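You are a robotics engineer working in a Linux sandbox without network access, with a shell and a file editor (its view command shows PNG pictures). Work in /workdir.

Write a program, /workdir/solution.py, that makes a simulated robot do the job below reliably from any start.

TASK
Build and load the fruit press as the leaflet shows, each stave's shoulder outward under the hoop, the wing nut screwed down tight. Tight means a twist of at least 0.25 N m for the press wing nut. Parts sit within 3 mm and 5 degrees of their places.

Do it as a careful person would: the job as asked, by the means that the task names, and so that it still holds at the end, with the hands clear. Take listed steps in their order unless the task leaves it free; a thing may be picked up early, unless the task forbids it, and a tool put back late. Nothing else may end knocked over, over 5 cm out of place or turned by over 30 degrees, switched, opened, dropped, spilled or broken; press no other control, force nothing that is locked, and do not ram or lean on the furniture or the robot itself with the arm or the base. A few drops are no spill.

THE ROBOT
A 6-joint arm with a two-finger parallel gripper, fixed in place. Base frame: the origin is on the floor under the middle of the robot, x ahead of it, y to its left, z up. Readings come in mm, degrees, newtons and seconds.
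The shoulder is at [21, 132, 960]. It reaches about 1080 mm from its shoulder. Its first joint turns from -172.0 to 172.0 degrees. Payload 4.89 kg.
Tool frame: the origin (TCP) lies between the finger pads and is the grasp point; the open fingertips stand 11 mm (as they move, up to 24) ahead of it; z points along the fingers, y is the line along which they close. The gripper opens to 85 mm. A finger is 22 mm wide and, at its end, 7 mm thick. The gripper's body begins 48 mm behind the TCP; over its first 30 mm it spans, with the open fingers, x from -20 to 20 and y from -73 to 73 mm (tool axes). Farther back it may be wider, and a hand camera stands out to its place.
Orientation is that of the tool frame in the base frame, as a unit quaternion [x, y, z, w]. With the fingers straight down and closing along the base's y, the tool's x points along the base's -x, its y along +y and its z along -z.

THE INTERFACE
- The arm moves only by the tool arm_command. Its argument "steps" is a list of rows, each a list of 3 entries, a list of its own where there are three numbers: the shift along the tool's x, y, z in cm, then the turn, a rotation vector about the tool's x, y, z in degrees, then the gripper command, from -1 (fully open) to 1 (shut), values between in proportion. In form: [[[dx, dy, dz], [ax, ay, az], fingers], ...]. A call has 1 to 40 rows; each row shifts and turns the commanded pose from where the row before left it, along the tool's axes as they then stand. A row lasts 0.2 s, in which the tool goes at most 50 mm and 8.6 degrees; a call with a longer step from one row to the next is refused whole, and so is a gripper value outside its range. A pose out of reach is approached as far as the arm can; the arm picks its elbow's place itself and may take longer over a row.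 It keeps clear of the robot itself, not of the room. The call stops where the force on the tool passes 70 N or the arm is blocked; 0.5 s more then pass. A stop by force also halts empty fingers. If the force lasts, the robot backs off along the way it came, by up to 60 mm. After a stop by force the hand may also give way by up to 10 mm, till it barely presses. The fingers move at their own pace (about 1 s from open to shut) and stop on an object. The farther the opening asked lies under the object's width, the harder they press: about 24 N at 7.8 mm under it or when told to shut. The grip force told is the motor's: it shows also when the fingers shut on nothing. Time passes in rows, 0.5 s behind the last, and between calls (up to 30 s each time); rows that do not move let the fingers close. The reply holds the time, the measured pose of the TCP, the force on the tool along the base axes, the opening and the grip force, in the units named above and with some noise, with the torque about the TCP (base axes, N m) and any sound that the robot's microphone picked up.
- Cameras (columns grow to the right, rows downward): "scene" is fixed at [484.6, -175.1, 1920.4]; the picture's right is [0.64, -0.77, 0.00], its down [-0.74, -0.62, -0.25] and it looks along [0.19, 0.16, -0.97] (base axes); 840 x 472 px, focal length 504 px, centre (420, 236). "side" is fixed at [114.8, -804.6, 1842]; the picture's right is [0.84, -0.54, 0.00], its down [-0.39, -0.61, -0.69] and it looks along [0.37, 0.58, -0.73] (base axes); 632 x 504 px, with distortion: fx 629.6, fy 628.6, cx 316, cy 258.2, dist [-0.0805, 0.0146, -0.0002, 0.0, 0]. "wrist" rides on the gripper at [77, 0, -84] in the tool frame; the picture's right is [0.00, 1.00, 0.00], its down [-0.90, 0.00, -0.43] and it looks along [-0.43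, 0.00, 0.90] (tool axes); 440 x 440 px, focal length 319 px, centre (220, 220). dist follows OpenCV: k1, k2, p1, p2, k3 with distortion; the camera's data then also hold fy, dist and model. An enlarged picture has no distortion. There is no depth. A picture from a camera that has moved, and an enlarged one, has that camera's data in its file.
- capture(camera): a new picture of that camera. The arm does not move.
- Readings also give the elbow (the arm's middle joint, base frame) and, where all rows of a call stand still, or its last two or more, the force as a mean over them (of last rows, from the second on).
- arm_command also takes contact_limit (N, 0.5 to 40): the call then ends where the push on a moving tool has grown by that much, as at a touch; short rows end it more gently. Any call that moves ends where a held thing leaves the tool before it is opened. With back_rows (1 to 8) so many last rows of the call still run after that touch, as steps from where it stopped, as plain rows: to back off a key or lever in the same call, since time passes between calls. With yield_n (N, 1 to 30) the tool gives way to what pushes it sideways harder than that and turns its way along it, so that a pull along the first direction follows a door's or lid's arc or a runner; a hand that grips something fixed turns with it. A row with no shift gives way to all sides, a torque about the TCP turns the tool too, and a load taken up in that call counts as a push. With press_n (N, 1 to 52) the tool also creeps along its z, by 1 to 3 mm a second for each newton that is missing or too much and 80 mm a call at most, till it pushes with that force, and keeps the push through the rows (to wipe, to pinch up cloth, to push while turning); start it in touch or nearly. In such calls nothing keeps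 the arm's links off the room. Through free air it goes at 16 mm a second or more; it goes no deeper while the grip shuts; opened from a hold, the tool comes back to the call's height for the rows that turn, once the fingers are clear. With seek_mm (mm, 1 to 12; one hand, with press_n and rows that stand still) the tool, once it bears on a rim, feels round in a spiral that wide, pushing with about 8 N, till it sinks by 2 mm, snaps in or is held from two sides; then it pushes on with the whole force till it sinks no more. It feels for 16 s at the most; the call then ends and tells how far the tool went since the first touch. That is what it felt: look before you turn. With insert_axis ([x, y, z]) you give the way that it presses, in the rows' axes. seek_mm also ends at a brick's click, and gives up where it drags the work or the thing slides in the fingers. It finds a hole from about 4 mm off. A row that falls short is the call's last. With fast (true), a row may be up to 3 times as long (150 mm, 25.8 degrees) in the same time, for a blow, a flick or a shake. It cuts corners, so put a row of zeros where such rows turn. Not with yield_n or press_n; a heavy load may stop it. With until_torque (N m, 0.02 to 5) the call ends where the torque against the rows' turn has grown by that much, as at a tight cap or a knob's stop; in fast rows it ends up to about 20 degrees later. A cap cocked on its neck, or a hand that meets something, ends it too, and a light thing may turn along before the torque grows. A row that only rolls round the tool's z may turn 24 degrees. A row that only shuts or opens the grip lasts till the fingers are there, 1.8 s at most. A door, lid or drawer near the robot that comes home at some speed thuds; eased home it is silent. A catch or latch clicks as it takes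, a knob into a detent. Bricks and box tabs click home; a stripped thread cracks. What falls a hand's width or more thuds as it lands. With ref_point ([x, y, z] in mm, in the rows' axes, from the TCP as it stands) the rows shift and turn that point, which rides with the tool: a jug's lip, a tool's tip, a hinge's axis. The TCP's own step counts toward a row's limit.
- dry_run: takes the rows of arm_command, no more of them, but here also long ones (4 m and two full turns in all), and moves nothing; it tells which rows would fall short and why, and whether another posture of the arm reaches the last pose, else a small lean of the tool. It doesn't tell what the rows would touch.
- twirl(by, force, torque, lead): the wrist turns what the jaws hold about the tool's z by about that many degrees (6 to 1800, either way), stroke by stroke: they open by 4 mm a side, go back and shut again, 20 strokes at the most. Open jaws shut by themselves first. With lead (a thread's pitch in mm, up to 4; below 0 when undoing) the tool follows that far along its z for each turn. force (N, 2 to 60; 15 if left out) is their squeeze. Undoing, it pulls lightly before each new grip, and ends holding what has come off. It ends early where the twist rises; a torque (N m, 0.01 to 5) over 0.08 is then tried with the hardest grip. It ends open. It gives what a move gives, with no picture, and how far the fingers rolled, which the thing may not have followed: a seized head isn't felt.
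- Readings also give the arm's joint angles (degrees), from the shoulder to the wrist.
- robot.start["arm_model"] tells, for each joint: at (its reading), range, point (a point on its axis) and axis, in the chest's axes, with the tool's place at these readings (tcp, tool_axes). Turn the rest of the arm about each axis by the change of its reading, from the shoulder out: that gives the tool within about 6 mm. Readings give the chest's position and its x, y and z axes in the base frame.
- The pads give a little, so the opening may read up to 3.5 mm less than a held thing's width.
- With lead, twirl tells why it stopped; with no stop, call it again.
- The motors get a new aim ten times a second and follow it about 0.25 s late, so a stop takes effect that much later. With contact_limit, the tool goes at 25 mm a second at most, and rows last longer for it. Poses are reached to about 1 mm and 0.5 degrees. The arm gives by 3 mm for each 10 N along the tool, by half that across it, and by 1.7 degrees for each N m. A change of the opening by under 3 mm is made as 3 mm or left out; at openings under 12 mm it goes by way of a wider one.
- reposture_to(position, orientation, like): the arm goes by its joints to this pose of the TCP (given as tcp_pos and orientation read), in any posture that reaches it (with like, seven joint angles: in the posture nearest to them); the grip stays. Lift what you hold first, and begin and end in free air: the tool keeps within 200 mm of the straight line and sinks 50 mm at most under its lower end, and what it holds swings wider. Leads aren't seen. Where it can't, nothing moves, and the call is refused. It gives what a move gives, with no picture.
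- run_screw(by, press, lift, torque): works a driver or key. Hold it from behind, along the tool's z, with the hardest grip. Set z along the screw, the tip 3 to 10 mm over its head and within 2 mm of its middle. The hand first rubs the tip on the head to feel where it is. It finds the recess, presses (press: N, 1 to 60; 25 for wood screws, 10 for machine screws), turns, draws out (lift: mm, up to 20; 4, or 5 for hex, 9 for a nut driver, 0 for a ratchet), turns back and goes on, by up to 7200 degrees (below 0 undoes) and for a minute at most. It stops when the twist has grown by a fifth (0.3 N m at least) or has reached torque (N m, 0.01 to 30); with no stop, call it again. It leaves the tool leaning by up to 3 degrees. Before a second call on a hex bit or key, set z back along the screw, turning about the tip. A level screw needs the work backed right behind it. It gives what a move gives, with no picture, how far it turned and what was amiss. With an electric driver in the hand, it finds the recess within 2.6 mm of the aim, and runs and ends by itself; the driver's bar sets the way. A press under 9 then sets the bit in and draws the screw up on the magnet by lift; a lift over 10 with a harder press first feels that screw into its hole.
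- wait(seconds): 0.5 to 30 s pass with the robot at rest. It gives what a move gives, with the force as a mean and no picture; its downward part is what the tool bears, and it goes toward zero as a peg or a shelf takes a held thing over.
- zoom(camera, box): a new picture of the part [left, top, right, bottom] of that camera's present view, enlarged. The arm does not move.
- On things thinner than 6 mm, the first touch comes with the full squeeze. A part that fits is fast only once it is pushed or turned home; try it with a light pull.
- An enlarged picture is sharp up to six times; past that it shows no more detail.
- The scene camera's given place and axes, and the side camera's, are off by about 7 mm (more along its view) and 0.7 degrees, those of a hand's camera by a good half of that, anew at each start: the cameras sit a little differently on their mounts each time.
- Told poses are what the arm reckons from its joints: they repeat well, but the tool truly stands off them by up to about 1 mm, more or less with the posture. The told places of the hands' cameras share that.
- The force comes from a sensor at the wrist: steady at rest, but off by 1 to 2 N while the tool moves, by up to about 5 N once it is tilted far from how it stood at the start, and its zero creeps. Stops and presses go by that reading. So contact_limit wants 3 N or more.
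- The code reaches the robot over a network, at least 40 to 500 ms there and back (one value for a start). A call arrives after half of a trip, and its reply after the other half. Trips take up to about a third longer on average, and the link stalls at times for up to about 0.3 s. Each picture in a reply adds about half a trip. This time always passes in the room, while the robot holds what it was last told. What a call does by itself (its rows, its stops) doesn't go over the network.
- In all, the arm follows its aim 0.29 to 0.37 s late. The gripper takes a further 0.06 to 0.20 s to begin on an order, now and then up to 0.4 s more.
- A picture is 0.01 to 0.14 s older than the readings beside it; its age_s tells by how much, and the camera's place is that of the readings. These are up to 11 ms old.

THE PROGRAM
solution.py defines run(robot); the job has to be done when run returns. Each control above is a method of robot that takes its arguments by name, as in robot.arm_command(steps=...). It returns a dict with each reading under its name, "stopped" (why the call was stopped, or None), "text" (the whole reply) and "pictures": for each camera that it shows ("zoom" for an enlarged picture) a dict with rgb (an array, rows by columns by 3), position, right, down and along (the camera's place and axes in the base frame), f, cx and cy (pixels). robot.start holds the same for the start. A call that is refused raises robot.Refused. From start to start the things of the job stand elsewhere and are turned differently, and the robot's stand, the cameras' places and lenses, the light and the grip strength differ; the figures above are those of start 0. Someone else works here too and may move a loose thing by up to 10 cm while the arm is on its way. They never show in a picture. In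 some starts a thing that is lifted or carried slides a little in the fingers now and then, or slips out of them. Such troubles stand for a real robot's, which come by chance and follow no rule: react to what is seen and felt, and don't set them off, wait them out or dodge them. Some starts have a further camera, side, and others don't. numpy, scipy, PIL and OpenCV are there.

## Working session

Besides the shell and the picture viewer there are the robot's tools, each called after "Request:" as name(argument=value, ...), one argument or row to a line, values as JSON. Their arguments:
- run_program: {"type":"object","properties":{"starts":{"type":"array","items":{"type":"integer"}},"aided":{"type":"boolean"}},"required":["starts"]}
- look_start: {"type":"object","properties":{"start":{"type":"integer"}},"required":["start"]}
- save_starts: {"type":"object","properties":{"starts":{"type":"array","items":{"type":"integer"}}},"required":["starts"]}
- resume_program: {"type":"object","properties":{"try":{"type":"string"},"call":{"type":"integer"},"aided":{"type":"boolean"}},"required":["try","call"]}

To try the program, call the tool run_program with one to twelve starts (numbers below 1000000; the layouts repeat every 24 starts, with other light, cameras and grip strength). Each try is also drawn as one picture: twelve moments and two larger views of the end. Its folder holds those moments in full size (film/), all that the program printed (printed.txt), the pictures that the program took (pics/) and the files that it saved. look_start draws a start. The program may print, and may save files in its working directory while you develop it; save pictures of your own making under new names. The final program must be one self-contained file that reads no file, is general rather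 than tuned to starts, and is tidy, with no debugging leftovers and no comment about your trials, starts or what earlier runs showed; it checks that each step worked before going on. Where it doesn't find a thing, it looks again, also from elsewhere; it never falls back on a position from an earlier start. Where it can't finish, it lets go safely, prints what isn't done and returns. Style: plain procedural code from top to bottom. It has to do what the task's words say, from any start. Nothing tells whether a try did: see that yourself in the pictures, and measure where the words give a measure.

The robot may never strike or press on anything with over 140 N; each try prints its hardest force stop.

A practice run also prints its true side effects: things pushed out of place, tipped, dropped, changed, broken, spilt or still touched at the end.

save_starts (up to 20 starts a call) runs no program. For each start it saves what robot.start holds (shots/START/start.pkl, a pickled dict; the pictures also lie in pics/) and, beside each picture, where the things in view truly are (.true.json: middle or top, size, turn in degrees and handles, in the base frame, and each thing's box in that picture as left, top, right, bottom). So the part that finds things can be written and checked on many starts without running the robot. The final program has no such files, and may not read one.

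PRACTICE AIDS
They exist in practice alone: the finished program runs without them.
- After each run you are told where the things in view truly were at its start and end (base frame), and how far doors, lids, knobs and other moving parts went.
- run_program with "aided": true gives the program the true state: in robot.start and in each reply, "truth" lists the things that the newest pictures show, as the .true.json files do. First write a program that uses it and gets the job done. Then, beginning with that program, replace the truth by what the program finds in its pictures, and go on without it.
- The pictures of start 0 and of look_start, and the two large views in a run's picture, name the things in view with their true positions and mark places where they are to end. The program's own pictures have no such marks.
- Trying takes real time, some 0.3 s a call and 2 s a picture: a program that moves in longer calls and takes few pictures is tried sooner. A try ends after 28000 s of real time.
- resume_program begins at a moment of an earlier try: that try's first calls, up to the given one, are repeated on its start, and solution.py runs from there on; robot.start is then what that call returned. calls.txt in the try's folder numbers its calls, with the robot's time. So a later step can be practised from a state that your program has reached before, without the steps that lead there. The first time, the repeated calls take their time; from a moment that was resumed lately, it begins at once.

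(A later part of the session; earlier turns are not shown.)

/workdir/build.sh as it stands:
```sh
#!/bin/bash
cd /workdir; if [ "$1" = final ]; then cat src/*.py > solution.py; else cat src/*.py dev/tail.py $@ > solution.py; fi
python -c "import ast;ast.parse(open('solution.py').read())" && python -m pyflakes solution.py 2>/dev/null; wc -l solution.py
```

```bash
cd /workdir && cat src/g_plan.py src/h_look.py
```

```text
# ---------------------------------------------------------------- planning grips

# For each kind: the axis along which the fingers close, the point between the pads, the width there,
# a cost, and how far the hand may lean.
GRIPS = {
    "pulp bundle": [(0, (-0.3, side * 22, 56), 39.7, 0, 30) for side in (-1, 1)]
                   + [(0, (-2.2, side * 30, 56), 37.2, 4, 15) for side in (-1, 1)] + [(0, (0, 0, 48), 41, 0, 135)],
    "board": [(0, (-0.7, side * 22, 12), 43.2, 0, 30) for side in (-1, 1)]
             + [(0, (-2.1, side * 31, 12), 40.4, 4, 15) for side in (-1, 1)] + [(0, (0, 0, 12), 44.4, 0, 135)],
    "stave": [(0, (-1.8, 0, 92), 10, 0, 15), (0, (-1.8, 0, 94.5), 10, 0.5, 60), (1, (-2, 0, 90), 29.6, 3, 135),
              (0, (0, 0, 58), 13.4, 4, 135), (1, (0, 0, 58), 29.6, 4, 135)],
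    "hoop": [(1, (side * 85, 0, 12), 16, 0, 45) for side in (-1, 1)],
    "block": [(1, (offset, 0, 22), 22, abs(offset) / 15, 135) for offset in (-28, -22, 0, 22, 28)],
    "wing nut": [(1, (0, 0, 22), 36, 0, 180)],
}


def obstacles(job, *ignored):
    return np.vstack([points_of(thing) for thing in job["things"] if not any(thing is other for other in ignored)])


def around(points, place, radius):
    return points[norm(points[:, :2] - place[:2]) < radius]


def clearance(job, tool, width, points, held=None):
    """The least gap, up to 25 mm, that the hand, the wrist and a held thing leave to the points and the table."""
    boxes = hand_boxes(width)
    slack = np.repeat([0.0, 4.0], [8, len(boxes) - 8])
    lowest = tool[2, 3] + np.minimum(boxes[:, 0] * tool[2, :3], boxes[:, 1] * tool[2, :3]).sum(1)
    gaps = [25.0, (lowest[8:] - job["table"]).min() - 8]
    local = apply(inverse(tool), points)
    near = local[np.all((local > boxes[:, 0].min(0) - 25) & (local < boxes[:, 1].max(0) + 25), axis=1)]
    if len(near):
        gaps.append((norm(np.maximum(np.maximum(boxes[:, :1] - near, near - boxes[:, 1:]), 0)).min(1) - slack).min())
    joints = np.vstack([posture(job["arm"], tool)["joints"], apply(tool, (0, 0, -170))])
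    high = points[points[:, 2] > joints[:, 2].min() - 95][::2]
    gaps.append(joints[:, 2].min() - job["table"] - 80)
    for a, b in zip(joints, joints[1:]) if len(high) else ():
        share = np.clip((high - a) @ (b - a) / norm(b - a) ** 2, 0, 1)
        gaps.append(norm(high - a - np.outer(share, b - a)).min() - 70)
    if held:
        kind = SHAPES[held["kind"]]
        near = apply(held["grip"], local)
        near = near[np.all(abs(near - kind["middle"]) < np.ptp(kind["corners"], axis=0) / 2 + 25, axis=1)]
        if len(near):
            gaps.append(outside(kind["planes"], near).min())
    return min(gaps)


def lowest_finger(tool, width):
    return min(apply(tool, box_corners(box))[:, 2].min() for box in hand_boxes(width)[:8])


def way_out(tool):
    """The steepest way up that leads along the pads."""
    way = UP - tool[:3, 1] * tool[2, 1]
    return way / norm(way)


def column(job, tool, heights):
    return [drawn_in(job["arm"], shifted(tool, height * way_out(tool))) for height in heights]


def grips_for(job, thing):
    """The ways to take a thing as it lies: the tool's pose in the thing's frame, and more. Cheapest first."""
    grips = []
    for (axis, point, width, cost, most), side in itertools.product(GRIPS[thing["kind"]], (0, 180)):
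        for lean in range(-most, most + 1, 15):
            tool = thing["pose"] @ tool_pose(point, side + 90 * (axis == 0), lean) @ pose((0, 0, 11 - fingertip(width)))
            if tool[2, 2] > -0.49 or abs(tool[2, 1]) > 0.6:
                continue
            lift = max(0.0, job["table"] + 1.5 - lowest_finger(tool, width))
            if lift < 13:
                grips.append({"kind": thing["kind"], "grip": inverse(thing["pose"]) @ shifted(tool, lift * way_out(tool)),
                              "width": width, "cost": cost + lean_cost(tool)})
    return sorted(grips, key=lambda grip: grip["cost"])


def lean_cost(tool):
    return (np.degrees(np.arccos(min(1.0, -tool[2, 2]))) / 15) ** 1.5 / 2


def room_to_take(job, thing, grip, points):
    """The gap that the hand has in coming down on a thing, and the best opening for that."""
    tool = thing["pose"] @ grip["grip"]
    if not reachable(job["arm"], shifted(tool, 30 * UP)):
        return 0.0, 0.0
    room, opening = max((min(clearance(job, tool, grip["width"] + extra, points), extra / 2), grip["width"] + extra)
                        for extra in (22, 14, 9, 6))
    for frame in column(job, tool, (20, 45, 80)):
        if room > 0:
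            room = min(room, clearance(job, frame, opening, points))
    return room, opening


def room_to_set(job, goal, grip, points):
    """The gap that the hand has when it lets a thing go at a goal."""
    tool = goal["pose"] @ grip["grip"]
    if tool[2, 2] > (-0.999 if goal.get("threaded") else -0.49) or lowest_finger(tool, grip["width"]) < job["table"] + 1:
        return 0.0
    if not (reachable(job["arm"], tool) and reachable(job["arm"], shifted(tool, 110 * UP))):
        return 0.0
    return min(clearance(job, shifted(tool, height * UP), grip["width"] + RELEASE, points) for height in (0, 20, 50))


def in_press(job, thing):
    return norm((middle_of(thing) - job["press"][:3, 3])[:2]) < 80


def plan_move(job, thing, goals, *ignored):
    """The cheapest grip that takes a thing and sets it at one of the goals, or None.

    A goal has a pose and a cost, and a further cost that depends on which way the camera faces.
    """
    points, best = obstacles(job, thing, *ignored), None
    nearby = around(points, middle_of(thing), 400)
    scenes = [around(points, goal["pose"][:3, 3], 400) for goal in goals]
    least = min((goal["cost"] - norm(goal["facing"]) for goal in goals), default=0)
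    for grip in grips_for(job, thing) if goals else ():
        if best and grip["cost"] + least + 1.5 >= best["total"]:
            break
        room, opening = room_to_take(job, thing, grip, nearby)
        for goal, scene in zip(goals, scenes) if room > (LEAST_GAP if in_press(job, thing) else 2.5) else ():
            tool = goal["pose"] @ grip["grip"]
            turn = abs(posture(job["arm"], tool)["roll"] - posture(job["arm"], thing["pose"] @ grip["grip"])["roll"])
            total = grip["cost"] + 12 / room + goal["cost"] + lean_cost(tool) + turn / 300 + tool[:3, 0] @ goal["facing"]
            if not best or total + 0.4 < best["total"]:
                gap = room_to_set(job, goal, grip, scene)
                if gap > LEAST_GAP and (not best or total + 4 / gap < best["total"]):
                    best = dict(grip, opening=opening, goal=goal, total=total + 4 / gap)
    return best


def free_spots(job, thing, attitude):
    """Goals on the bare table where a thing would rest in an attitude, clear of all else and within easy reach."""
    kind, spots = SHAPES[thing["kind"]], job["bare"][::7]
    reach = norm(spots - job["arm"]["axis"][:2])
    spots = spots[on_table(job, spots, 70) & (reach > 480) & (reach < 820)]
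    resting = laid_flat(job, thing["kind"], attitude)
    resting[:2, 3] -= apply(resting, kind["middle"])[:2]
    others = obstacles(job, thing)[::9, :2]
    room = np.array([norm(others - spot).min() for spot in spots]) - norm(apply(resting, kind["corners"])[:, :2]).max()
    away = norm(spots - middle_of(thing)[:2])
    costs = away / 150 + 200 / np.clip(room, 1, 80) + 2 * ~on_table(job, spots, 130)
    costs += 9 * (away < 90) * (thing["pose"][2, 2] > 0.99)
    goals = []
    while len(goals) < 32 and costs.min() < 20:
        spot, cost = spots[costs.argmin()], costs.min()
        goals += [{"pose": pose((*spot, 0), yaw) @ resting, "cost": cost, "facing": np.zeros(3)} for yaw in range(0, 360, 45)]
        costs[norm(spots - spot) < 60] = 99
    return goals


# ---------------------------------------------------------------- planning paths

def travel(job, goal):
    """Moves the hand to a pose in free air, over all that stands between."""
    points, held = obstacles(job), job["held"]
    width = job["width"] if held else max(job["width"], job["opening"])
    lowest = max(job["aim"][2, 3], goal[2, 3])
    if norm(goal[:2, 3] - job["aim"][:2, 3]) > 60:
        lowest = max(lowest, job["table"] + 145)
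    for height in lowest + np.arange(0, 300, 20):
        out, back = ([drawn_in(job["arm"], shifted(end, lift * UP)) for lift in np.linspace(0, height - end[2, 3], 4)]
                     for end in (job["aim"], goal))
        across = swing_path(job["arm"], out[-1], back[-1])
        if all(clearance(job, frame, width, points, held) > 16 for frame in across[:-1]):
            break
    out, back = (way[1:] + way[-1:] if way[-1][2, 3] - way[0][2, 3] > 3 else [] for way in (out, back))
    return move(job, out + across + back[::-1] + [goal])


def look_from(job, target, side, distance, slant=25.5):
    """Takes the camera to where it sees a target from that side of the line from the robot."""
    radial = heading(target - job["arm"]["axis"])
    eye = target + distance * (np.cos(np.radians(slant)) * UP - np.sin(np.radians(slant)) * direction(radial + side))
    while True:
        sight = target - eye
        tool = tool_pose((0, 0, 0), heading(sight), np.degrees(np.arctan2(norm(sight[:2]), -sight[2])) - 25.5)
        tool[:3, 3] = eye - apply(tool, CAMERA_PLACE)
        if posture(job["arm"], tool)["spare"] < 8:
            eye = eye - 10 * direction(radial)
        elif job["things"] and clearance(job, tool, 85, obstacles(job)) < 20:
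            eye = eye + 10 * UP
        else:
            break
    job["opening"] = job["opening"] if job["held"] else 85
    return travel(job, tool)


def open_way(job, start, goal):
    """Points along a way for the held thing that keeps off other things and the table's edges."""
    cell, low, held = 10.0, job["bare"].min(0) - 60, job["held"]
    places = low + cell * np.stack(np.indices(((job["bare"].max(0) + 60 - low) // cell).astype(int)), axis=-1)
    heights, points = np.zeros(places.shape[:2]), obstacles(job)

    def index(place):
        return tuple(np.clip(np.round((place[..., :2] - low) / cell).astype(int), 0, np.array(heights.shape) - 1).T)

    def widened(radius):
        span = np.arange(-(radius // cell), radius // cell + 1) * cell
        return ndimage.maximum_filter(heights, footprint=np.hypot(*np.meshgrid(span, span)) <= radius)

    np.maximum.at(heights, index(points), points[:, 2] - job["table"])
    lift = np.maximum(widened(norm(SHAPES[held["kind"]]["corners"][:, :2]).max() + 22), widened(75) - held["grip"][2, 3] - 25)
    edge = (places @ job["edges"][:, :2].T + job["edges"][:, 2]).max(-1)
    costs = 1 + ndimage.gaussian_filter(lift, 1) / 20 + widened(70) / 150 + np.maximum(0, edge / 60 + 2) ** 2
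    costs += np.maximum(0, abs(norm(places - job["arm"]["axis"][:2]) - 660) - 220) / 10
    steps = np.array([(i, j) for i in (-1, 0, 1) for j in (-1, 0, 1) if i or j])
    total = np.full(costs.shape, np.inf)
    for _ in range(sum(costs.shape)):
        total[index(goal)] = 0
        options = np.array([np.roll(total, -step, (0, 1)) + np.hypot(*step) * costs for step in steps])
        total = options.min(0)
    way = [index(start)]
    while way[-1] != index(goal):
        way.append(tuple((way[-1] + steps[options[:, *way[-1]].argmin()]) % costs.shape))
    way = ndimage.gaussian_filter1d(places[tuple(np.transpose(way))], 1.5, axis=0, mode="nearest")
    return np.vstack([start[:2], way[2:-2], goal[:2]])


def poses_along(kind, way, start, goal, turn, delay):
    """A thing's poses along a way, at the height of the start; it turns by an angle on the middle stretch."""
    marks = np.r_[0, np.cumsum(norm(np.diff(way, axis=0)))]
    first, last = max(min(40, marks[-1] / 3), delay * marks[-1]), marks[-1] - min(45, marks[-1] / 3)
    unturned = pose(yaw=-turn) @ goal
    count = int(max((last - first) / 20, np.hypot(turn, norm(turn_between(start, unturned))) / 7)) + 2
    stations = np.r_[np.linspace(0, first, int(first / 15) + 2)[:-1], np.linspace(first, last, count),
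                     np.linspace(last, marks[-1], 6)[1:]]
    frames = []
    for mark in stations:
        share = np.clip((mark - first) / max(last - first, 1e-6), 0, 1)
        frame = pose(yaw=share * turn) @ blend(start, unturned, share)
        middle = [np.interp(mark, marks, way[:, 0]), np.interp(mark, marks, way[:, 1]), apply(start, kind["middle"])[2]]
        frames.append(shifted(frame, middle - apply(frame, kind["middle"])))
    return frames, np.clip(np.minimum(stations, marks[-1] - stations) / 3, 2, 15)


def lowest_safe(job, tool, margin, points):
    """How high the tool has to be for the hand and the held thing to keep a margin from the points."""
    held = job["held"]
    corners = apply(tool @ inverse(held["grip"]), SHAPES[held["kind"]]["corners"])
    hanging = tool[2, 3] - min(corners[:, 2].min(), lowest_finger(tool, job["width"]))
    points = around(points, tool[:3, 3], 330)
    height = around(points, tool[:3, 3], 200)[:, 2].max(initial=job["table"]) + hanging + 25
    while height > job["table"] + hanging:
        gap = clearance(job, shifted(tool, (height - tool[2, 3]) * UP), job["width"], points, held) - margin
        if gap < 0:
            return height + 3
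        height -= max(3, gap)
    return job["table"] + hanging


def carry(job, goal, door):
    """Carries the held thing to a pose, low and round what stands about; it comes in from the door's side."""
    held, kind, points = job["held"], SHAPES[job["held"]["kind"]], obstacles(job)
    start, end = job["aim"] @ inverse(held["grip"]), apply(goal, kind["middle"])
    way = np.vstack([open_way(job, apply(start, kind["middle"]), end + door), end[:2]])
    change = Rotation.from_matrix(goal[:3, :3] @ start[:3, :3].T).as_quat()
    turn = wrapped(2 * heading(change[[3, 2]]))
    for angle, delay in itertools.product((turn, turn - np.copysign(360, turn)), (0, 0.3, 0.55)):
        frames, margins = poses_along(kind, way, start, goal, angle, delay)
        tools = [frame @ held["grip"] for frame in frames]
        if all(reachable(job["arm"], tool, 1) and tool[2, 2] < -0.4 for tool in tools):
            break
    else:
        return move(job, column(job, job["aim"], (5, 20, 50)), step=25) and travel(job, goal @ held["grip"])
    heights = np.array([lowest_safe(job, tool, margin, points) for tool, margin in zip(tools, margins)]) + 7
    heights[:3] = np.maximum(heights[:3], job["aim"][2, 3] + 6)
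    heights[-6:] = np.maximum(heights[-6:], (goal @ held["grip"])[2, 3])
    heights = ndimage.grey_closing(ndimage.maximum_filter1d(heights, 3), 5)
    path = [drawn_in(job["arm"], shifted(tool, (height - tool[2, 3]) * UP), 1) for tool, height in zip(tools, heights)]
    return (move(job, column(job, job["aim"], [4]) + path[:-4], step=21)
            and move(job, path[-4:] + [goal @ held["grip"]], step=10, contact_limit=TOUCH))


# ---------------------------------------------------------------- looking round

def find_base(job):
    """Finds the red base from the starting height, and the table's colour round it."""
    height, views = job["tool"][2, 3], []
    for row in ([(590, 170), (620, 0), (590, -170)], [(480, -420), (450, 0), (480, 420)]):
        for x, y in row:
            move(job, swing_path(job["arm"], job["aim"], tool_pose((x, y, height))))
            views.append(take_view(job))
        low = np.array([400, -600, height - 650])
        volume = evidence(views, [view["colours"]["red"] for view in views], low, low + (700, 1200, 400), 10.0) ** 2
        radii = norm(np.stack(np.mgrid[-12:13, -12:13], axis=-1)) * 10
        disc = np.where(radii < 92, 1.0, -0.5 * (radii < 120)) / np.sum(radii < 92)
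        response = cv2.filter2D(np.ascontiguousarray(volume), -1, disc)
        if response.max() > 0.4:
            break
    else:
        return None
    top = low + 10 * np.array(np.unravel_index(response.argmax(), response.shape))
    ring = top + [radius * direction(angle) for radius in range(130, 260, 8) for angle in range(0, 360, 3)] - 45 * UP
    tints = np.vstack([sample(log_colours(view["rgb"]), project(view, ring))[sample(view["clear"], project(view, ring)) > 0.9]
                       for view in views])[:, :2]
    job["cast"] = np.median(tints, axis=0)
    for radius in (0.1, 0.05, 0.03):
        job["cast"] = np.median(tints[norm(tints - job["cast"]) < radius], axis=0)
    cover([], [prepare_view(job, view) for view in views])
    guesses = [pose(top - 45 * UP, yaw) for yaw in range(0, 360, 30)]
    return best_fit("base", guesses, views, (30, 30, 30, 0.01, 0.01, 20), (20, 14, 9, 6, 4))


def calibrate(job, base):
    """Measures the base and the error of the camera's mount from all sides."""
    job["table"] = base["pose"][2, 3]
    spindle = {"kind": "spindle", "pose": base["pose"] @ pose(FLOOR_OVER_TABLE * UP)}
    job["things"], views = [base, spindle], []
    top = apply(base["pose"], 55 * UP)
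    for side, distance, slant in ((100, 300, 25.5), (0, 380, 6), (0, 290, 25.5), (0, 310, 48), (-80, 300, 25.5), (-155, 300, 25.5)):
        look_from(job, top, side, distance, slant)
        views.append(take_view(job, top, 115))
    mount = fit(base, views, (20, 20, 20, 0.01, 0.01, 5), (12, 8, 6, 4, 3), mount=job["mount"])
    job["mount"] = fit(base, views, (20, 20, 20, 0.01, 0.01, 5), (3, 2, 2, 1.5, 1, 1, 0.7, 0.7), top_edges, mount)
    job["table"] = base["pose"][2, 3]
    job["press"] = spindle["pose"] = base["pose"] @ pose(FLOOR_OVER_TABLE * UP)
    cover([], views)
    return judge(base, views) > 0.45


def survey(job, side=0.0):
    """Looks over the whole table from a side, and notes what is on it."""
    middle, views = np.r_[job["press"][:2, 3], job["table"]], []
    for x, turn, row in ((-70, 20, range(-520, 601, 220)), (170, -20, range(580, -521, -220))):
        for y in row:
            look_from(job, middle + (x, y, 0), side + turn, 440)
            views.append(take_view(job))
    low, high = middle + (-330, -750, 0), middle + (460, 800, 190)
    if "edges" not in job:
        map_table(job, views, low, high)
    look_again(job, views, low + 2 * UP, high, 8)


def inspect(job, place, sides=(-50, 50), distance=280, slant=25.5):
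    """Looks at a place from near by."""
    target, views = np.r_[place[:2], max(place[2], job["table"] + 25)], []
    for side in sides:
        look_from(job, target, side, distance, slant)
        views.append(take_view(job))
    low = np.r_[place[:2] - 170, job["table"] + 2]
    look_again(job, views, low, low + (340, 340, 190), 3)
    return views


def study(job, thing):
    """Looks at a thing before it is taken, and from more sides if it has tumbled. False where it isn't there."""
    if thing["pose"][2, 2] > 0.99:
        inspect(job, middle_of(thing))
    if is_known(job, thing) and thing["pose"][2, 2] <= 0.99:
        inspect(job, middle_of(thing), (-125, -45, 45, 125), 240, 38)
    return is_known(job, thing)
```

```bash
cd /workdir && cat src/i_steps.py; cat dev/tail.py; cat lg; cat dev/find0.py; cat dev/load.py; cat dev/x_nut.py; cat dev/tr.py
```

```text
# ---------------------------------------------------------------- taking and setting down

def holding(job):
    """Whether the shut fingers still have something between them."""
    if job["width"] < 4:
        job["held"] = None
    return job["held"] is not None


def held_pose(job):
    return job["tool"] @ inverse(job["held"]["grip"])


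def measure_held(job, gain):
    """Looks whether the held thing has slid in the fingers; a new pose has to fit better by that gain."""
    view = take_view(job)
    thing = {"kind": job["held"]["kind"], "pose": held_pose(job)}
    cover([], [view])
    before = judge(thing, [view])
    fit(thing, [view], GRIPPED, (8, 6, 4, 2, 1.5, 1), about=job["tool"] @ pose((0, 0, fingertip(job["width"]) - 8)))
    if judge(thing, [view]) > max(0.5, before + gain):
        job["held"]["grip"] = inverse(thing["pose"]) @ job["tool"]
    return before, thing


def trimmed(job, goal, point):
    """The goal, shifted by as much as a point that rides with the tool lags behind its aim."""
    return shifted(goal, (apply(job["aim"], point) - apply(job["tool"], point)).clip(-2, 2))


def take(job, thing, plan):
    """Grips a thing after a last look from above it. False where it wasn't there."""
    tool = thing["pose"] @ plan["grip"]
    job["opening"] = plan["opening"]
    if not travel(job, column(job, tool, [80])[0]):
        return False
    view = take_view(job)
    cover([other for other in job["things"] if other is not thing], [view])
    found = best_fit(thing["kind"], [thing["pose"]], [view], (2, 2, 0.1, 0.1, 0.1, 3), (3, 2, 1))
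    if found["sights"] > 0.25 and found["score"] < 0.5 * thing["score"]:
        return False
    move(job, column(job, tool, (55, 35)), step=20)
    if move(job, [trimmed(job, tool, np.zeros(3))], step=5, contact_limit=5):
        set_grip(job, 0)
        if abs(job["width"] - plan["width"]) < 4:
            job["held"] = dict(plan, grip=inverse(thing["pose"]) @ job["tool"], moves=thing.get("moves", 0) + 1)
            forget(job, thing)
            return True
        set_grip(job, plan["opening"])
    move(job, column(job, job["aim"], (20, 50, 80)), step=20)
    return False


def let_go(job):
    """Opens the fingers a little and draws the hand up; gives the thing as it was left."""
    thing = {"kind": job["held"]["kind"], "pose": held_pose(job), "moves": job["held"]["moves"], "score": 0.5}
    set_grip(job, job["width"] + RELEASE)
    job["held"] = None
    job["things"].append(thing)
    move(job, column(job, job["aim"], (8, 20, 40, 70, 100)), step=20)
    return thing


def lower(job, goal, entry):
    """Lowers the held thing till it bears. True where that is on the goal, and not on the rim of its entry."""
    tool = goal @ job["held"]["grip"]
    foot = inverse(job["held"]["grip"])[:3, 3]
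    over = max(entry + 4, held_pose(job)[2, 3] - goal[2, 3] - 3)
    if move(job, [trimmed(job, shifted(tool, over * UP), foot)], step=5, contact_limit=TOUCH):
        tool = trimmed(job, tool, foot)
        move(job, [shifted(tool, (entry + 3) * UP), shifted(tool, -15 * UP)], step=2, contact_limit=TOUCH)
    return holding(job) and held_pose(job)[2, 3] - goal[2, 3] < (9.0 if entry != THREAD_LEAD_IN else 3.5)


def set_down(job, goal):
    """Carries the held thing to a goal and feels for its seat there. False where it finds none or is lost."""
    entry, frame = goal.get("entry", 0.0), goal["pose"]
    if norm(held_pose(job)[:3, 3] - frame[:3, 3]) > 6 or norm(turn_between(held_pose(job), frame)) > 8:
        for _ in range(3):
            if carry(job, shifted(frame, (entry + 12) * UP), goal.get("door", 0)) or not holding(job):
                break
            move(job, column(job, job["aim"], [15]), step=10)
            measure_held(job, 0.1)
        else:
            return False
        if holding(job):
            measure_held(job, 0.25)
    else:
        entry = 0.0
        move(job, [shifted(job["aim"], 4 * UP)])
    for attempt, (ahead, aside) in enumerate(FEELERS):
        if not holding(job):
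            break
        along = np.cross((frame @ job["held"]["grip"])[:3, 1], UP)
        if lower(job, shifted(frame, ahead * along + aside * np.cross(UP, along)), entry):
            return True
        move(job, [shifted(job["aim"], 5 * UP)])
        if attempt == 0 and holding(job):
            measure_held(job, 0.0)
    return False


def put_aside(job):
    """Stands the held thing on a free spot of the table, or failing that lets it go where it bears."""
    thing = {"kind": job["held"]["kind"], "pose": held_pose(job)}
    points = obstacles(job)
    spot = next((spot for attitude in (pose(), thing["pose"]) for spot in free_spots(job, thing, attitude)
                 if room_to_set(job, spot, job["held"], points) > 8), None)
    if not (spot and set_down(job, spot)) and holding(job):
        move(job, [shifted(job["aim"], (job["table"] + 10 - job["aim"][2, 3]) * UP)], step=5, contact_limit=TOUCH)
    return let_go(job) if holding(job) else None


def look_for_fallen(job, name):
    """Looks for a part that has slipped out of the hand, and whether it has upset the press."""
    below = np.r_[job["tool"][:2, 3], job["table"] + 45]
    move(job, column(job, job["aim"], (20, 60, 100)), step=20)
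    if norm(below - job["press"][:3, 3]) < 150:
        check_press(job)
    inspect(job, below, (-80, 0, 80), 330)
    if short_of(job, [name]):
        survey(job)


def carry_out(job, thing, plan):
    """Takes a thing to the plan's goal and checks it there."""
    if not take(job, thing, plan):
        return
    goal = plan["goal"]
    if not set_down(job, goal) or goal.get("threaded") and not start_nut(job):
        if not (holding(job) and put_aside(job)):
            look_for_fallen(job, thing["kind"])
    elif not goal.get("threaded"):
        thing = let_go(job)
        if "place" in goal:
            thing.update(place=goal["place"], goal=goal["pose"], pose=goal["pose"])
            check_place(job, thing)


# ---------------------------------------------------------------- checking the press

def press_views(job, height, sides):
    target, views = apply(job["press"], height * UP), []
    for side in sides:
        look_from(job, target, side, 270)
        views.append(take_view(job, target, 110))
    return views


def in_place(job, thing, views):
    """Whether the views show a part at its goal; if they don't, it counts as loose again."""
    name, goal = thing["kind"], thing["goal"]
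    cover([other for other in job["things"] if other is not thing], views)
    found = best_fit(name, [goal], views, (0.3, 0.3, 6, 1, 1, 1) if name == "stave" else STACKED, (4, 3, 2, 1.5, 1))
    if found["score"] < 0.75 and name not in ("stave", "hoop"):
        guesses = [goal @ pose((x, y, 0), yaw) for x in (-5, 5) for y in (-5, 5) for yaw in (-12, 0, 12)]
        found = max(found, best_fit(name, guesses, views, STACKED, (7, 5, 3, 2, 1.5, 1)), key=lambda one: one["score"])
    error = middle_of(found) - apply(goal, SHAPES[name]["middle"])
    thing["check"] = dict(found, pose=inverse(goal) @ found["pose"])
    limit = 2.6 if name in ("stave", "hoop") or thing["moves"] > 3 else 1.6
    if found["sights"] < 0.5 or (found["score"] > (0.2 if name == "hoop" else 0.5) and norm(error[:2]) < limit
                                 and error[2] < 4 and norm(turn_between(goal, found["pose"])) < 3.5):
        return True
    del thing["place"]
    thing.update(found)
    return False


def check_place(job, thing):
    """Looks at a part that has just been set in the press."""
    if thing["kind"] != "stave":
        return in_place(job, thing, press_views(job, middle_of(thing)[2] - job["press"][2, 3], (-50, 50)))


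def check_press(job):
    """Looks from all round at the parts in the press that nothing lies on."""
    placed = [thing for thing in job["things"] if "place" in thing]
    views = press_views(job, 70, (-140, -45, 45, 140)) if placed else []
    top = [thing for thing in placed if thing["place"][0] == placed[-1]["place"][0]]
    return all([in_place(job, thing, views) for thing in top])


# ---------------------------------------------------------------- the wing nut

def round_spindle(job, tool, angle):
    """Poses that take the tool round the spindle by an angle, clockwise as seen from above."""
    parts = np.linspace(0, angle, int(abs(angle) / 4.7) + 2)[1:]
    return [job["press"] @ pose(yaw=-part) @ inverse(job["press"]) @ tool for part in parts]


def stroke(job):
    """Presses on the nut and turns it as far as the wrist goes. False where the twist rises first."""
    angle = STROKE_END - posture(job["arm"], job["tool"])["roll"]
    return move(job, round_spindle(job, job["aim"], angle), press_n=6, until_torque=0.15)


def start_nut(job):
    """Turns the held nut on to the thread, and tries with a light pull whether it has caught."""
    for _ in range(3):
        if stroke(job):
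            if not move(job, [shifted(job["aim"], 9 * UP)], step=1, contact_limit=11):
                return holding(job)
        elif holding(job):
            move(job, round_spindle(job, job["aim"], STROKE_START - posture(job["arm"], job["tool"])["roll"]))
        if not (holding(job) and move(job, [shifted(job["aim"], 25 * UP)], step=5, contact_limit=11)
                and set_down(job, job["held"]["goal"])):
            break
    return False


def grip_anew(job):
    """Lets go of the nut, turns back over its wings by half a turn and grips it again."""
    tool = tool_pose((*job["press"][:2, 3], job["tool"][2, 3]), heading(job["tool"][:3, 0]))
    set_grip(job, job["held"]["width"] + 10)
    job["aim"] = job["tool"]
    raised = shifted(job["aim"], 28 * UP)
    move(job, [raised, raised] + round_spindle(job, raised, -180)[::3][:-1] + [shifted(tool, 28 * UP)], step=15, turn=20)
    move(job, [trimmed(job, tool, np.zeros(3))], step=5, contact_limit=TOUCH)
    set_grip(job, 0)


def tighten(job):
    """Turns on degree by degree till the nut bears the twist wanted."""
    for _ in range(20):
        move(job, round_spindle(job, job["aim"], 1.0))
        if job["torque"][2] > TIGHT:
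            return True
    return False


def screw_down(job):
    """Screws the started nut down on the blocks, tightens it and lets go. False where it isn't tight."""
    top, tight = job["tool"][2, 3], False
    for _ in range(24):
        if posture(job["arm"], job["tool"])["roll"] > STROKE_END - 90:
            grip_anew(job)
        tight = holding(job) and not stroke(job) and tighten(job)
        if tight or not holding(job):
            break
    down = top - job["tool"][2, 3]
    set_grip(job, job["width"] + 14)
    job["held"], job["aim"] = None, job["tool"]
    move(job, column(job, job["aim"], (10, 30, 60)), step=20)
    return tight and down > 6


# ---------------------------------------------------------------- the leaflet's steps

def leaflet_steps():
    """Each step's words, its kind of part, how deep the parts sink in, and their places in the press's frame."""
    pile = BUNDLE_HEIGHT + BOARD_HEIGHT
    return [
        ("the pulp bundles", "pulp bundle", POCKET_DEPTH, [pose(29.5 * direction(yaw), yaw) for yaw in (90, 270)]),
        ("the boards", "board", 0, [pose(31 * direction(yaw) + BUNDLE_HEIGHT * UP, yaw) for yaw in (90, 270)]),
        ("the staves", "stave", POCKET_DEPTH, [pose(POCKET_RADIUS * direction(yaw), yaw) for yaw in range(18, 360, 36)]),
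        ("the hoop", "hoop", 25, [pose(SHOULDER * UP, 90)]),
        ("the lower blocks", "block", 0, [pose((side * BLOCK_OFFSET, 0, pile), 90) for side in (1, -1)]),
        ("the upper blocks", "block", 0, [pose((0, side * BLOCK_OFFSET, pile + BLOCK_SIDE)) for side in (1, -1)]),
        ("the wing nut", "wing nut", THREAD_LEAD_IN, [pose((SPINDLE_TOP - THREAD_LEAD_IN) * UP)]),
    ]


def open_goals(job, step):
    """The goals for the places of a step that are still empty."""
    words, name, entry, places = step
    filled = [thing["place"][1] for thing in job["things"] if thing.get("place", [None])[0] == words]
    goals = []
    for index, place in enumerate(places):
        if index in filled:
            continue
        frame, turns = job["press"] @ place, [0]
        goal = {"cost": 0.5, "facing": np.zeros(3), "entry": entry, "place": (words, index)}
        if name == "stave":
            before, after = ((index + side) % len(places) in filled for side in (-1, 1))
            goal.update(cost=1.5 - 0.7 * (before or after), facing=0.4 * (before - after) * frame[:3, 1],
                        door=45 * frame[:3, 0])
        elif name == "wing nut":
            tool = frame @ tool_pose((0, 0, 0))
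            turn = posture(job["arm"], tool)["roll"] - STROKE_START
            turns = [turn, turn + 180]
            goal.update(cost=5, facing=-5 * (pose(yaw=turn) @ tool)[:3, 0], threaded=True)
        elif name in ("hoop", "block"):
            turns = [0, 180]
        goals += [dict(goal, pose=frame @ pose(yaw=turn)) for turn in turns]
    return goals


def plan_aside(job, thing, *ignored):
    """A plan that stands a thing on a free spot, or else lays it there as it lies now."""
    plan = plan_move(job, thing, free_spots(job, thing, pose()), *ignored)
    if not plan and thing["pose"][2, 2] < 0.99:
        spots = free_spots(job, thing, thing["pose"])
        for spot in spots:
            spot["cost"] += 4 * spot["pose"][:3, 2] @ direction(heading(spot["pose"][:3, 3])) + 4
        plan = plan_move(job, thing, spots, *ignored)
    return plan


def in_the_way(job, thing, plan, others):
    """Those of the others that leave the hand no room to carry out a plan."""
    return [other for other in others if room_to_take(job, thing, plan, points_of(other))[0] <= 2.5
            or room_to_set(job, plan["goal"], plan, points_of(other)) <= LEAST_GAP]


def make_way(job, thing, goals, depth=0):
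    """A thing to set aside, with its plan: the one that can't be put in as it stands, or one in its way."""
    others = [other for other in job["things"] if is_loose(other) and other is not thing]
    wish = plan_move(job, thing, goals, *others)
    crowded = wish and any(room_to_set(job, wish["goal"], wish, points_of(other)) <= LEAST_GAP for other in others)
    if not (crowded or wish and thing.get("moves", 0) > 1) and (plan := plan_aside(job, thing)):
        return thing, plan
    wish = wish or plan_aside(job, thing, *others)
    for other in in_the_way(job, thing, wish, others) if wish and depth < 2 else ():
        if study(job, other) and (found := make_way(job, other, [], depth + 1))[1]:
            return found
    return thing, None


def next_part(job, name):
    """The loose part of a kind to take next: the one nearest to the press that hasn't given trouble."""
    def order(thing):
        return not in_press(job, thing), thing.get("tries", 0), norm(middle_of(thing) - job["press"][:3, 3])
    return min((thing for thing in job["things"] if thing["kind"] == name and is_loose(thing)), key=order, default=None)


def do_step(job, step):
< truncated lines 329-340 >
...          if surveys > 4:
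                return False
            survey(job, (0, 40, -40)[surveys % 3])
            continue
        if not study(job, thing):
            continue
        thing["tries"] = thing.get("tries", 0) + 1
        for goal in goals:
            goal["cost"] += norm(goal["pose"][:3, 3] - thing["pose"][:3, 3]) / (5 if in_press(job, thing) else 200)
        goals = sorted(goals, key=lambda goal: goal["cost"]) if thing["pose"][2, 2] > 0.95 else []
        plan = plan_move(job, thing, goals)
        if not plan and next_part(job, name) is thing:
            thing, plan = make_way(job, thing, goals)
        if plan:
            carry_out(job, thing, plan)
        if thing.get("tries", 0) > 2:
            forget(job, thing)
        if job["held"]:
            return screw_down(job)
    return False


def begin(robot):
    job = {"robot": robot, "arm": measure_arm(robot.start), "opening": 85.0, "mount": np.zeros(6),
           "cast": np.zeros(2), "things": [], "held": None, "chance": np.random.default_rng(0)}
    take_reading(job, robot.start)
    job["aim"] = job["tool"]
    return job


def run(robot):
    job = begin(robot)
    base = find_base(job)
    if not base or not calibrate(job, base):
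        print("Not done: the press was not found.")
        return
    survey(job)
    if short_of(job, GRIPS):
        survey(job, 40)
    steps = leaflet_steps()
    while steps and do_step(job, steps[0]):
        del steps[0]
    move(job, column(job, job["aim"], [80]))
    print("Not done: " + ", ".join(step[0] for step in steps) + "." if steps else "The press is built and tight.")


# ======================= development wrapper =======================
import pickle as _pk, time as _time, copy as _copy
np.set_printoptions(suppress=True, precision=1, linewidth=200)
_P = {'depth': 0}
class _Proxy:
    def __init__(s, robot): s._r = robot; s.start = robot.start; s.Refused = robot.Refused; s.n = 0; s.t = 0; s.truth = robot.start.get('truth'); s.log = open('calls.log', 'w')
    def __getattr__(s, name):
        def call(**kw):
            r = getattr(s._r, name)(**kw); s.n += 1; s.t = r.get('time_s') or s.t
            if 'truth' in r: s.truth = r['truth']
            known = ('text','truth','pictures','stopped','chest axes','chest position','elbow','joint angles','orientation','time_s','tcp_pos','ft_force','wrist_torque','grip_width','finger_force',"joints allow a turn about the tool's z of",'taken')
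            a = {k: (len(v) if k == 'steps' else v) for k, v in kw.items()}
            st = (r.get('stopped') or '').replace('the force on the tool changed by as much as was asked', 'TOUCH').replace("; the commanded pose now lies on the row's line, as far along as the tool got", '')
            ex = {k: v for k, v in r.items() if k not in known and k != 'mean force' and 'times; it has' not in k and not k.startswith('stopped in')} or ''
            s.log.write('#%d %s %s t%s p%s F%s T%s w%s/%s %s %s\n' % (s.n, name[:4], a, r.get('time_s'), r.get('tcp_pos'), r.get('ft_force'), r.get('wrist_torque'), r.get('grip_width'), r.get('finger_force'), st, ex)); s.log.flush()
            if ex or (st and 'TOUCH' not in st and 'torque grew' not in st): _log('!!', st, ex, r.get('tcp_pos'), 'w', r.get('grip_width'))
            return r
        return call
def _log(*a):
    if 'p' in _P: _P['f'].write('#%d t%d ' % (_P['p'].n, _P['p'].t) + ' '.join(str(x) for x in a) + '\n'); _P['f'].flush()
def _e(T): return '%s%s' % (T[:3, 3], Rotation.from_matrix(T[:3, :3]).as_euler('ZYX', degrees=True))
def _t(t): return t and '%s %s s%.2f f%.2f v%.1f' % (t['kind'], _e(t['pose']), t.get('score', -1), t.get('fill', -1), t.get('sights', -1))
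def _state(job): return _copy.deepcopy({k: v for k, v in job.items() if k != 'robot'})
def _wrap(name, after):
    f = globals().get(name)
    if not f: return
    def g(job, *a, **k):
        before = _copy.deepcopy(job['held']) if isinstance(job, dict) and 'held' in job else None
        n = len(job.get('things', [])); t0 = _time.process_time()
        r = f(job, *a, **k); _P['dt'] = _time.process_time() - t0; after(job, r, before, *a); return r
    globals()[name] = g
def _view(job, v, b, *a):
    p = _P['p']; v['n'] = p.n
    _pk.dump({**{k: v[k] for k in ('told','camera','f','rgb','tool','width','centre','n')}, 'truth': p.truth, 'job': {k: x for k, x in _state(job).items() if k != 'bare' or 'bare' not in _P}}, open('v%04d.pkl' % p.n, 'wb'))
    if 'bare' in job: _P['bare'] = 1
_wrap('take_view', _view)
_wrap('calibrate', lambda job, r, b, base: _log('calibrate', r, _t(base), job['mount']))
_wrap('survey', lambda job, r, b, *a: _log('survey %.0fs' % _P['dt'], 'short', short_of(job, SHAPES), ' '.join('%s%d' % (t['kind'][:2], 100 * t.get('score', 0)) for t in job['things'] if 'place' not in t)))
_wrap('inspect', lambda job, r, b, place, *a: _log('inspect %.0fs' % _P['dt'], place[:2].round(), [v['n'] for v in r], ' '.join('%s%d' % (t['kind'][:2], 100 * t.get('score', 0)) for t in sorted(job['things'], key=lambda t: norm(middle_of(t) - place)) if is_loose(t) and norm(middle_of(t) - place) < 170), 'short', short_of(job, SHAPES)))
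def _plan(p): return 'grip %s w%.0f o%.0f c%.1f -> %s' % (_e(p['grip']), p['width'], p['opening'], p['total'], p['goal'].get('place', (0, _e(p['goal']['pose'])))[1])
_wrap('take', lambda job, r, b, t, p: _log('TAKE', r, _t(t), _plan(p), 'w', job['width']))
def _held(job, r, b, *a):
    d = inverse(job['tool'] @ inverse(b['grip'])) @ r[1]['pose']
    tr = [t for t in _P['p'].truth or [] if norm(np.array(t['centre']) - middle_of(r[1])) < 20]
    _log('  held %.2f>%.2f' % (r[0], r[1]['score']), _e(d), 'w', job['width'], tr and (apply(b['grip'] @ inverse(job['tool']), tr[0]['centre']) - SHAPES[b['kind']]['middle'], tr[0]['tilt']), 'USED' if abs(job['held']['grip'] - b['grip']).max() > 0 else '')
_wrap('measure_held', _held)
_wrap('lower', lambda job, r, b, goal, *a: _log('  lower', r, job['held'] and (inverse(goal) @ held_pose(job))[:3, 3]))
_wrap('carry', lambda job, r, b, *a: _log('  carry', r, '%.1fs' % _P['dt'], job['tool'][:3, 3].round()))
_wrap('make_way', lambda job, r, b, *a: _log('make_way %.0fs' % _P['dt'], _t(r[0]), bool(r[1])))
_wrap('do_step', lambda job, r, b, step: (_log('STEP', step[0], r), _pk.dump(_state(job), open('state_%04d.pkl' % _P['p'].n, 'wb'))))
_wrap('in_place', lambda job, r, b, t, v: _log('  CHECK', r, _t(t['check'])))
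_wrap('tighten', lambda job, r, b: _log('  tighten', r, job['tool'][2, 3].round(1), job['torque'].tolist()))
_wrap('stroke', lambda job, r, b: _P['f'].write('[%.1f %.2f]' % (job['tool'][2, 3], job['torque'][2])))
for _n in ('start_nut', 'screw_down', 'look_for_fallen', 'check_press', 'put_aside'):
    _wrap(_n, lambda job, r, b, *a, _n=_n: _log(' ', _n, r if not isinstance(r, dict) else _t(r), *[_t(x) for x in a if isinstance(x, dict) and 'kind' in x and 'pose' in x]))
_run = run
def run(robot):
    _P['f'] = open('log.txt', 'w'); _P['p'] = _Proxy(robot)
    try: (globals().get('_test') or _run)(_P['p'])
    finally: _log('END cpu %.0f' % _time.process_time())
#!/bin/bash
# compact log view: lg RUN [grep pattern]
sed -e 's/  */ /g' -e 's/\[ /[/g' -e 's/ \]/]/g' -e 's/short \[\]//' -e 's/ f-*[01]\.[0-9]* v-*[0-9.]*//g' -e 's/array//g' -e 's/ t[0-9]* / /' /workdir/runs/$1*/log.txt | grep -E "${2:-.}" | cut -c1-${3:-190}
from load import *
exec(source()); G=globals()
_settle=settle; LOG=[]
def settle(name,guess,views,upright):
    r=_settle(name,guess,views,upright); LOG.append((name,upright,r)); return r
for s in [int(a) for a in sys.argv[1:]] or range(24,36):
    job,V=start(s,G); V=V[:11]; t0=time.time(); LOG.clear()
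    job['chance']=np.random.default_rng(1); job['things']=[{'kind':'base','pose':job['base']},{'kind':'spindle','pose':job['base']@pose((0,0,42))}]
    low=np.array([400,-800,job['table']]); high=np.array([1150,750,job['table']+110])
    map_table(job,V,low,high); find_things(job,V,low+2*UP,high,8); [judge(t,V) for t in job['things'] if t['kind']=='leaflet']
    T=truth_things(V,G); out=[]
    for t in job['things'][2:]:
        c=[q for q in T if q['kind']==t['kind']]; e=''
        if c:
            q=min(c,key=lambda q:norm(q['pose'][:3,3]-t['pose'][:3,3])); d=norm(q['pose'][:2,3]-t['pose'][:2,3]); a=wrapped(heading(t['pose'][:3,0])-heading(q['pose'][:3,0]),180 if t['kind']=='block' else 360)
            if d<20: T=[x for x in T if x is not q]; e='(%.0f,%.0f,%.0f;%.0f)'%(*(t['pose'][:3,3]-q['pose'][:3,3]),a) if d>3 or abs(a)>8 else ''
            elif t['kind']!='block': e='GHOST%s'%t['pose'][:3,3].round()
        out.append('%s%d%s%s'%(t['kind'][:2],t['score']*100,e,' TILT' if t['pose'][2,2]<.99 else ''))
    print(s,'%.0fs'%(time.time()-t0),len(LOG),' '.join(out),'MISSED' if T else '',[(t['kind'],t['pose'][:2,3]) for t in T])
    acc=[id(t) for t in job['things']]
    if short_of(job,SHAPES): print('SHORT',short_of(job,SHAPES))
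    print('     rej',sorted(['%d%s%s'%(r['score']*100,n[:2],'' if u else '*') for n,u,r in LOG if id(r) not in acc and r['score']>.35])[::-1])
if len(sys.argv)==2:
    show([overlay(v,job['things'],G,1) for v in V],4)
import sys,glob,pickle,os,time
import numpy as np
np.set_printoptions(suppress=True,precision=2,linewidth=170)
sys.path.insert(0,'/workdir/dev')
from vm import vm
def source(names='abcdefghijk'):
    return ''.join(open(f).read() for f in sorted(glob.glob('/workdir/src/*.py')) if os.path.basename(f)[0] in names)
def views(d): return [dict(pickle.load(open(f,'rb')),name=f) for f in sorted(glob.glob(str(d)+'/v*.pkl'))]
import cv2
def truth_things(V,G):
    T={}
    for v in V:
        for t in v['truth'] or []: T[(t['name'],tuple(t['centre']))]=t
    o=[]
    for t in T.values():
        k={'oak stave':'stave','pulp bundle':'pulp bundle','half-moon board':'board','press block':'block'}[t['name']]
        o.append({'kind':k,'pose':G['pose']((t['centre'][0],t['centre'][1],t['foot_top_z'][0]),t['yaw'])})
    return o
def overlay(v,things,G,k=2,gain=1.2):
    im=cv2.resize(np.clip(v['rgb']*gain,0,255).astype(np.uint8),None,fx=k,fy=k,interpolation=cv2.INTER_CUBIC)
    for t in things:
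        if np.abs(G['project'](v,G['middle_of'](t))-220).max()>400: continue
        P,N=G['outline'](t,v)
        for u in G['project'](v,P): cv2.circle(im,tuple(np.round(((u+.5)*k-.5)*16).astype(int).tolist()),14,(0,255,0),-1,cv2.LINE_AA,4)
    return im
PAL={'table':(128,128,128),'dark':(0,0,0),'white':(255,255,255),'red':(255,0,0),'pale':(255,255,120),'oak':(0,200,0),'brown':(0,80,255)}
def labels(v):
    im=sum(v['colours'][k][...,None]*np.array(c) for k,c in PAL.items())
    return (im*(.4+.6*v['clear'][...,None])+(1-v['clear'][...,None])*np.array([60,0,60])).clip(0,255).astype(np.uint8)
def start(s,G):
    cal=pickle.load(open('/workdir/dev/cal.pkl','rb')); V=views('/workdir/data/%d'%s)
    X=np.vstack([G['log_colours'](v['rgb'])[60:280].reshape(-1,3)[::7,:2] for v in V[5:10]]); w=np.median(X,0)
    for r in(.1,.05,.03): w=np.median(X[np.linalg.norm(X-w,axis=1)<r],0)
    job={'mount':cal[s][0],'cast':w,'base':cal[s][1],'table':cal[s][1][2,3]}
    for v in V: G['prepare_view'](job,v)
    return job,V
def rect(v,G,o,ex,ey,xr,yr,res,grid=10,gain=1.2):
    xs=np.arange(xr[0],xr[1],res); ys=np.arange(yr[1],yr[0],-res); X,Y=np.meshgrid(xs,ys)
    P=np.array(o,float)+X[...,None]*np.array(ex,float)+Y[...,None]*np.array(ey,float)
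    u=G['project'](v,P).astype(np.float32)
    im=cv2.remap(v['rgb'],u[...,0],u[...,1],cv2.INTER_CUBIC)
    im=np.clip(im*float(gain),0,255).astype(np.uint8); ov=im.copy()
    for x in np.arange(np.ceil(xr[0]/grid)*grid,xr[1],grid):
        i=int(round((x-xr[0])/res)); cv2.line(ov,(i,0),(i,9999),(0,255,0),1); cv2.putText(im,'%g'%x,(i+1,12),0,.35,(255,255,0))
    for y in np.arange(np.ceil(yr[0]/grid)*grid,yr[1],grid):
        i=int(round((yr[1]-y)/res)); cv2.line(ov,(0,i),(9999,i),(0,255,0),1); cv2.putText(im,'%g'%y,(1,i-2),0,.35,(255,255,0))
    return cv2.addWeighted(im,.8,ov,.2,0)
def show(ims,cols=9,out='/workdir/m0.png'):
    rows=[ims[i:i+cols] for i in range(0,len(ims),cols)]; o=[]
    for r in rows:
        h=max(i.shape[0] for i in r); o.append(np.hstack([np.pad(i,((0,h-i.shape[0]),(0,4),(0,0))) for i in r]))
    w=max(i.shape[1] for i in o)
    cv2.imwrite(out,np.vstack([np.pad(i,((0,4),(0,w-i.shape[1]),(0,0))) for i in o])[...,::-1])
def old_views(d,names,G,tool_from=True):
    o={}
    for n in names:
        p=pickle.load(open('/workdir/runs/%s/%s.pkl'%(d,n),'rb')); v=G['make_view'](p,None,85)
        v['tool']=v['told']@np.linalg.inv(G['camera_pose'](np.eye(4))); o[n]=v
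    return o
def _resume(robot, path):
    job = _pk.load(open(path, 'rb')); job['robot'] = robot
    return job
def _test(robot):
    job = _resume(robot, '/workdir/runs/012_start25/state_0482.pkl')
    nut = [t for t in job['things'] if t['kind'] == 'wing nut'][0]
    inspect(job, middle_of(nut))
    goals = [{'pose': job['press'] @ pose(SPINDLE_TOP * UP, yaw), 'cost': 0, 'facing': np.zeros(3)} for yaw in range(0, 360, 10)]
    plan = plan_move(job, nut, goals)
    g = min(goals, key=lambda g: abs(posture(job['arm'], g['pose'] @ plan['grip'])['roll'] + 130))
    take(job, nut, plan)
    travel(job, shifted(g['pose'] @ job['held']['grip'], 45 * UP))
    lower(job, g['pose'], 0, 6)
    start = job['tool']
    def rep(r, w): _log(w, 'z %.1f' % (held_pose(job)[2, 3]), 'roll', r['joint angles'][-1], r['ft_force'], r['wrist_torque'], r['grip_width'], (r['stopped'] or '')[:60], r.get('sound', ''))
    for k in range(16):
        r = take_reading(job, robot.arm_command(steps=[[[0, 0, 0], [0, 0, 10], 1]] * 18, press_n=6, until_torque=0.15)); rep(r, 'turn')
        if r['stopped']: print(r['text']); break
        job['aim'] = job['tool']; here = shifted(start, (job['tool'][2, 3] - start[2, 3]) * UP)
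        set_grip(job, 46)
        move(job, [shifted(job['aim'], 28 * UP), shifted(nudged(here, [0, 0, 0, 0, 0, 90]), 28 * UP), shifted(here, 28 * UP)], step=15)
        move(job, [here], step=5, contact_limit=6)
        set_grip(job, 0)
    for k in range(25):
        r = take_reading(job, robot.arm_command(steps=[[[0, 0, 0], [0, 0, 1], 1]] * 2 + [[[0, 0, 0], [0, 0, 0], 1]] * 2)); rep(r, 'step')
        if r['wrist_torque'][2] > 0.4: break
    rep(take_reading(job, robot.wait(seconds=1)), 'wait')
    job['aim'] = job['tool']; set_grip(job, 50); move(job, [shifted(job['aim'], 100 * UP)], step=15)
    for side in (-50, 50):
        look_from(job, apply(job['press'], 100 * UP), side, 260); take_view(job, apply(job['press'], 100 * UP), 100)
# changes of the truth through a run
from load import *
d=sorted(glob.glob('/workdir/runs/%s*'%sys.argv[1]))[0]; name=sys.argv[2]; a,b=int(sys.argv[3]),int(sys.argv[4]); seen=set()
for f in sorted(glob.glob(d+'/v*.pkl')):
    n=int(f[-8:-4])
    if n>b: break
    v=pickle.load(open(f,'rb'))
    for t in v['truth'] or []:
        k=(tuple(t['centre']),t['yaw'],t['tilt'])
        if name in t['name'] and k not in seen:
            seen.add(k)
            if n>=a: print(n,*k)
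```

```bash
cd /workdir && sed -n 322,345p src/i_steps.py; ./build.sh; ls runs data dev; ls runs/015_start26* | head -20
```

```text
    """The loose part of a kind to take next: the one nearest to the press that hasn't given trouble."""
    def order(thing):
        return not in_press(job, thing), thing.get("tries", 0), norm(middle_of(thing) - job["press"][:3, 3])
    return min((thing for thing in job["things"] if thing["kind"] == name and is_loose(thing)), key=order, default=None)


def do_step(job, step):
    """Fills the places of one step. False where it had to give up."""
    name, surveys = step[1], 0
    for _ in range(20 + 4 * len(step[3])):
        goals = open_goals(job, step)
        if not goals:
            if name != "stave" or check_press(job):
                return True
            continue
        thing = next_part(job, name)
        if not thing:
            surveys += 1
            if surveys > 4:
                return False
            survey(job, (0, 40, -40)[surveys % 3])
            continue
        if not study(job, thing):
            continue
1612 solution.py
data:
24
25
26
27
28
29
30
31
32
33
34
35

dev:
basefit.py
cal.pkl
cal0.py
col0.py
collect.py
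cols.pkl
find0.py
fitlib.py
load.py
m003.npy
shape0.py
shape1.py
t1.py
tail.py
tr.py
vm.py
x_nut.py

runs:
002_start0
003_start0
004_start0
005_start0
006_start0
007_start0
008_start25
008_start26
008_start27
008_start28
008_start29
008_start30
009_start25
010_start24
010_start26
010_start27
010_start28
010_start29
010_start30
010_start31
010_start32
010_start33
010_start34
010_start35
011_start25
012_start25
013_start25
014_start25
015_start24
015_start26
015_start27
calls.log
calls.txt
film
film.png
log.txt
pics
printed.txt
solution.py
state_0144.pkl
state_0256.pkl
state_0616.pkl
state_0636.pkl
state_0676.pkl
state_0735.pkl
state_0842.pkl
v0002.pkl
v0004.pkl
v0006.pkl
v0008.pkl
v0010.pkl
```

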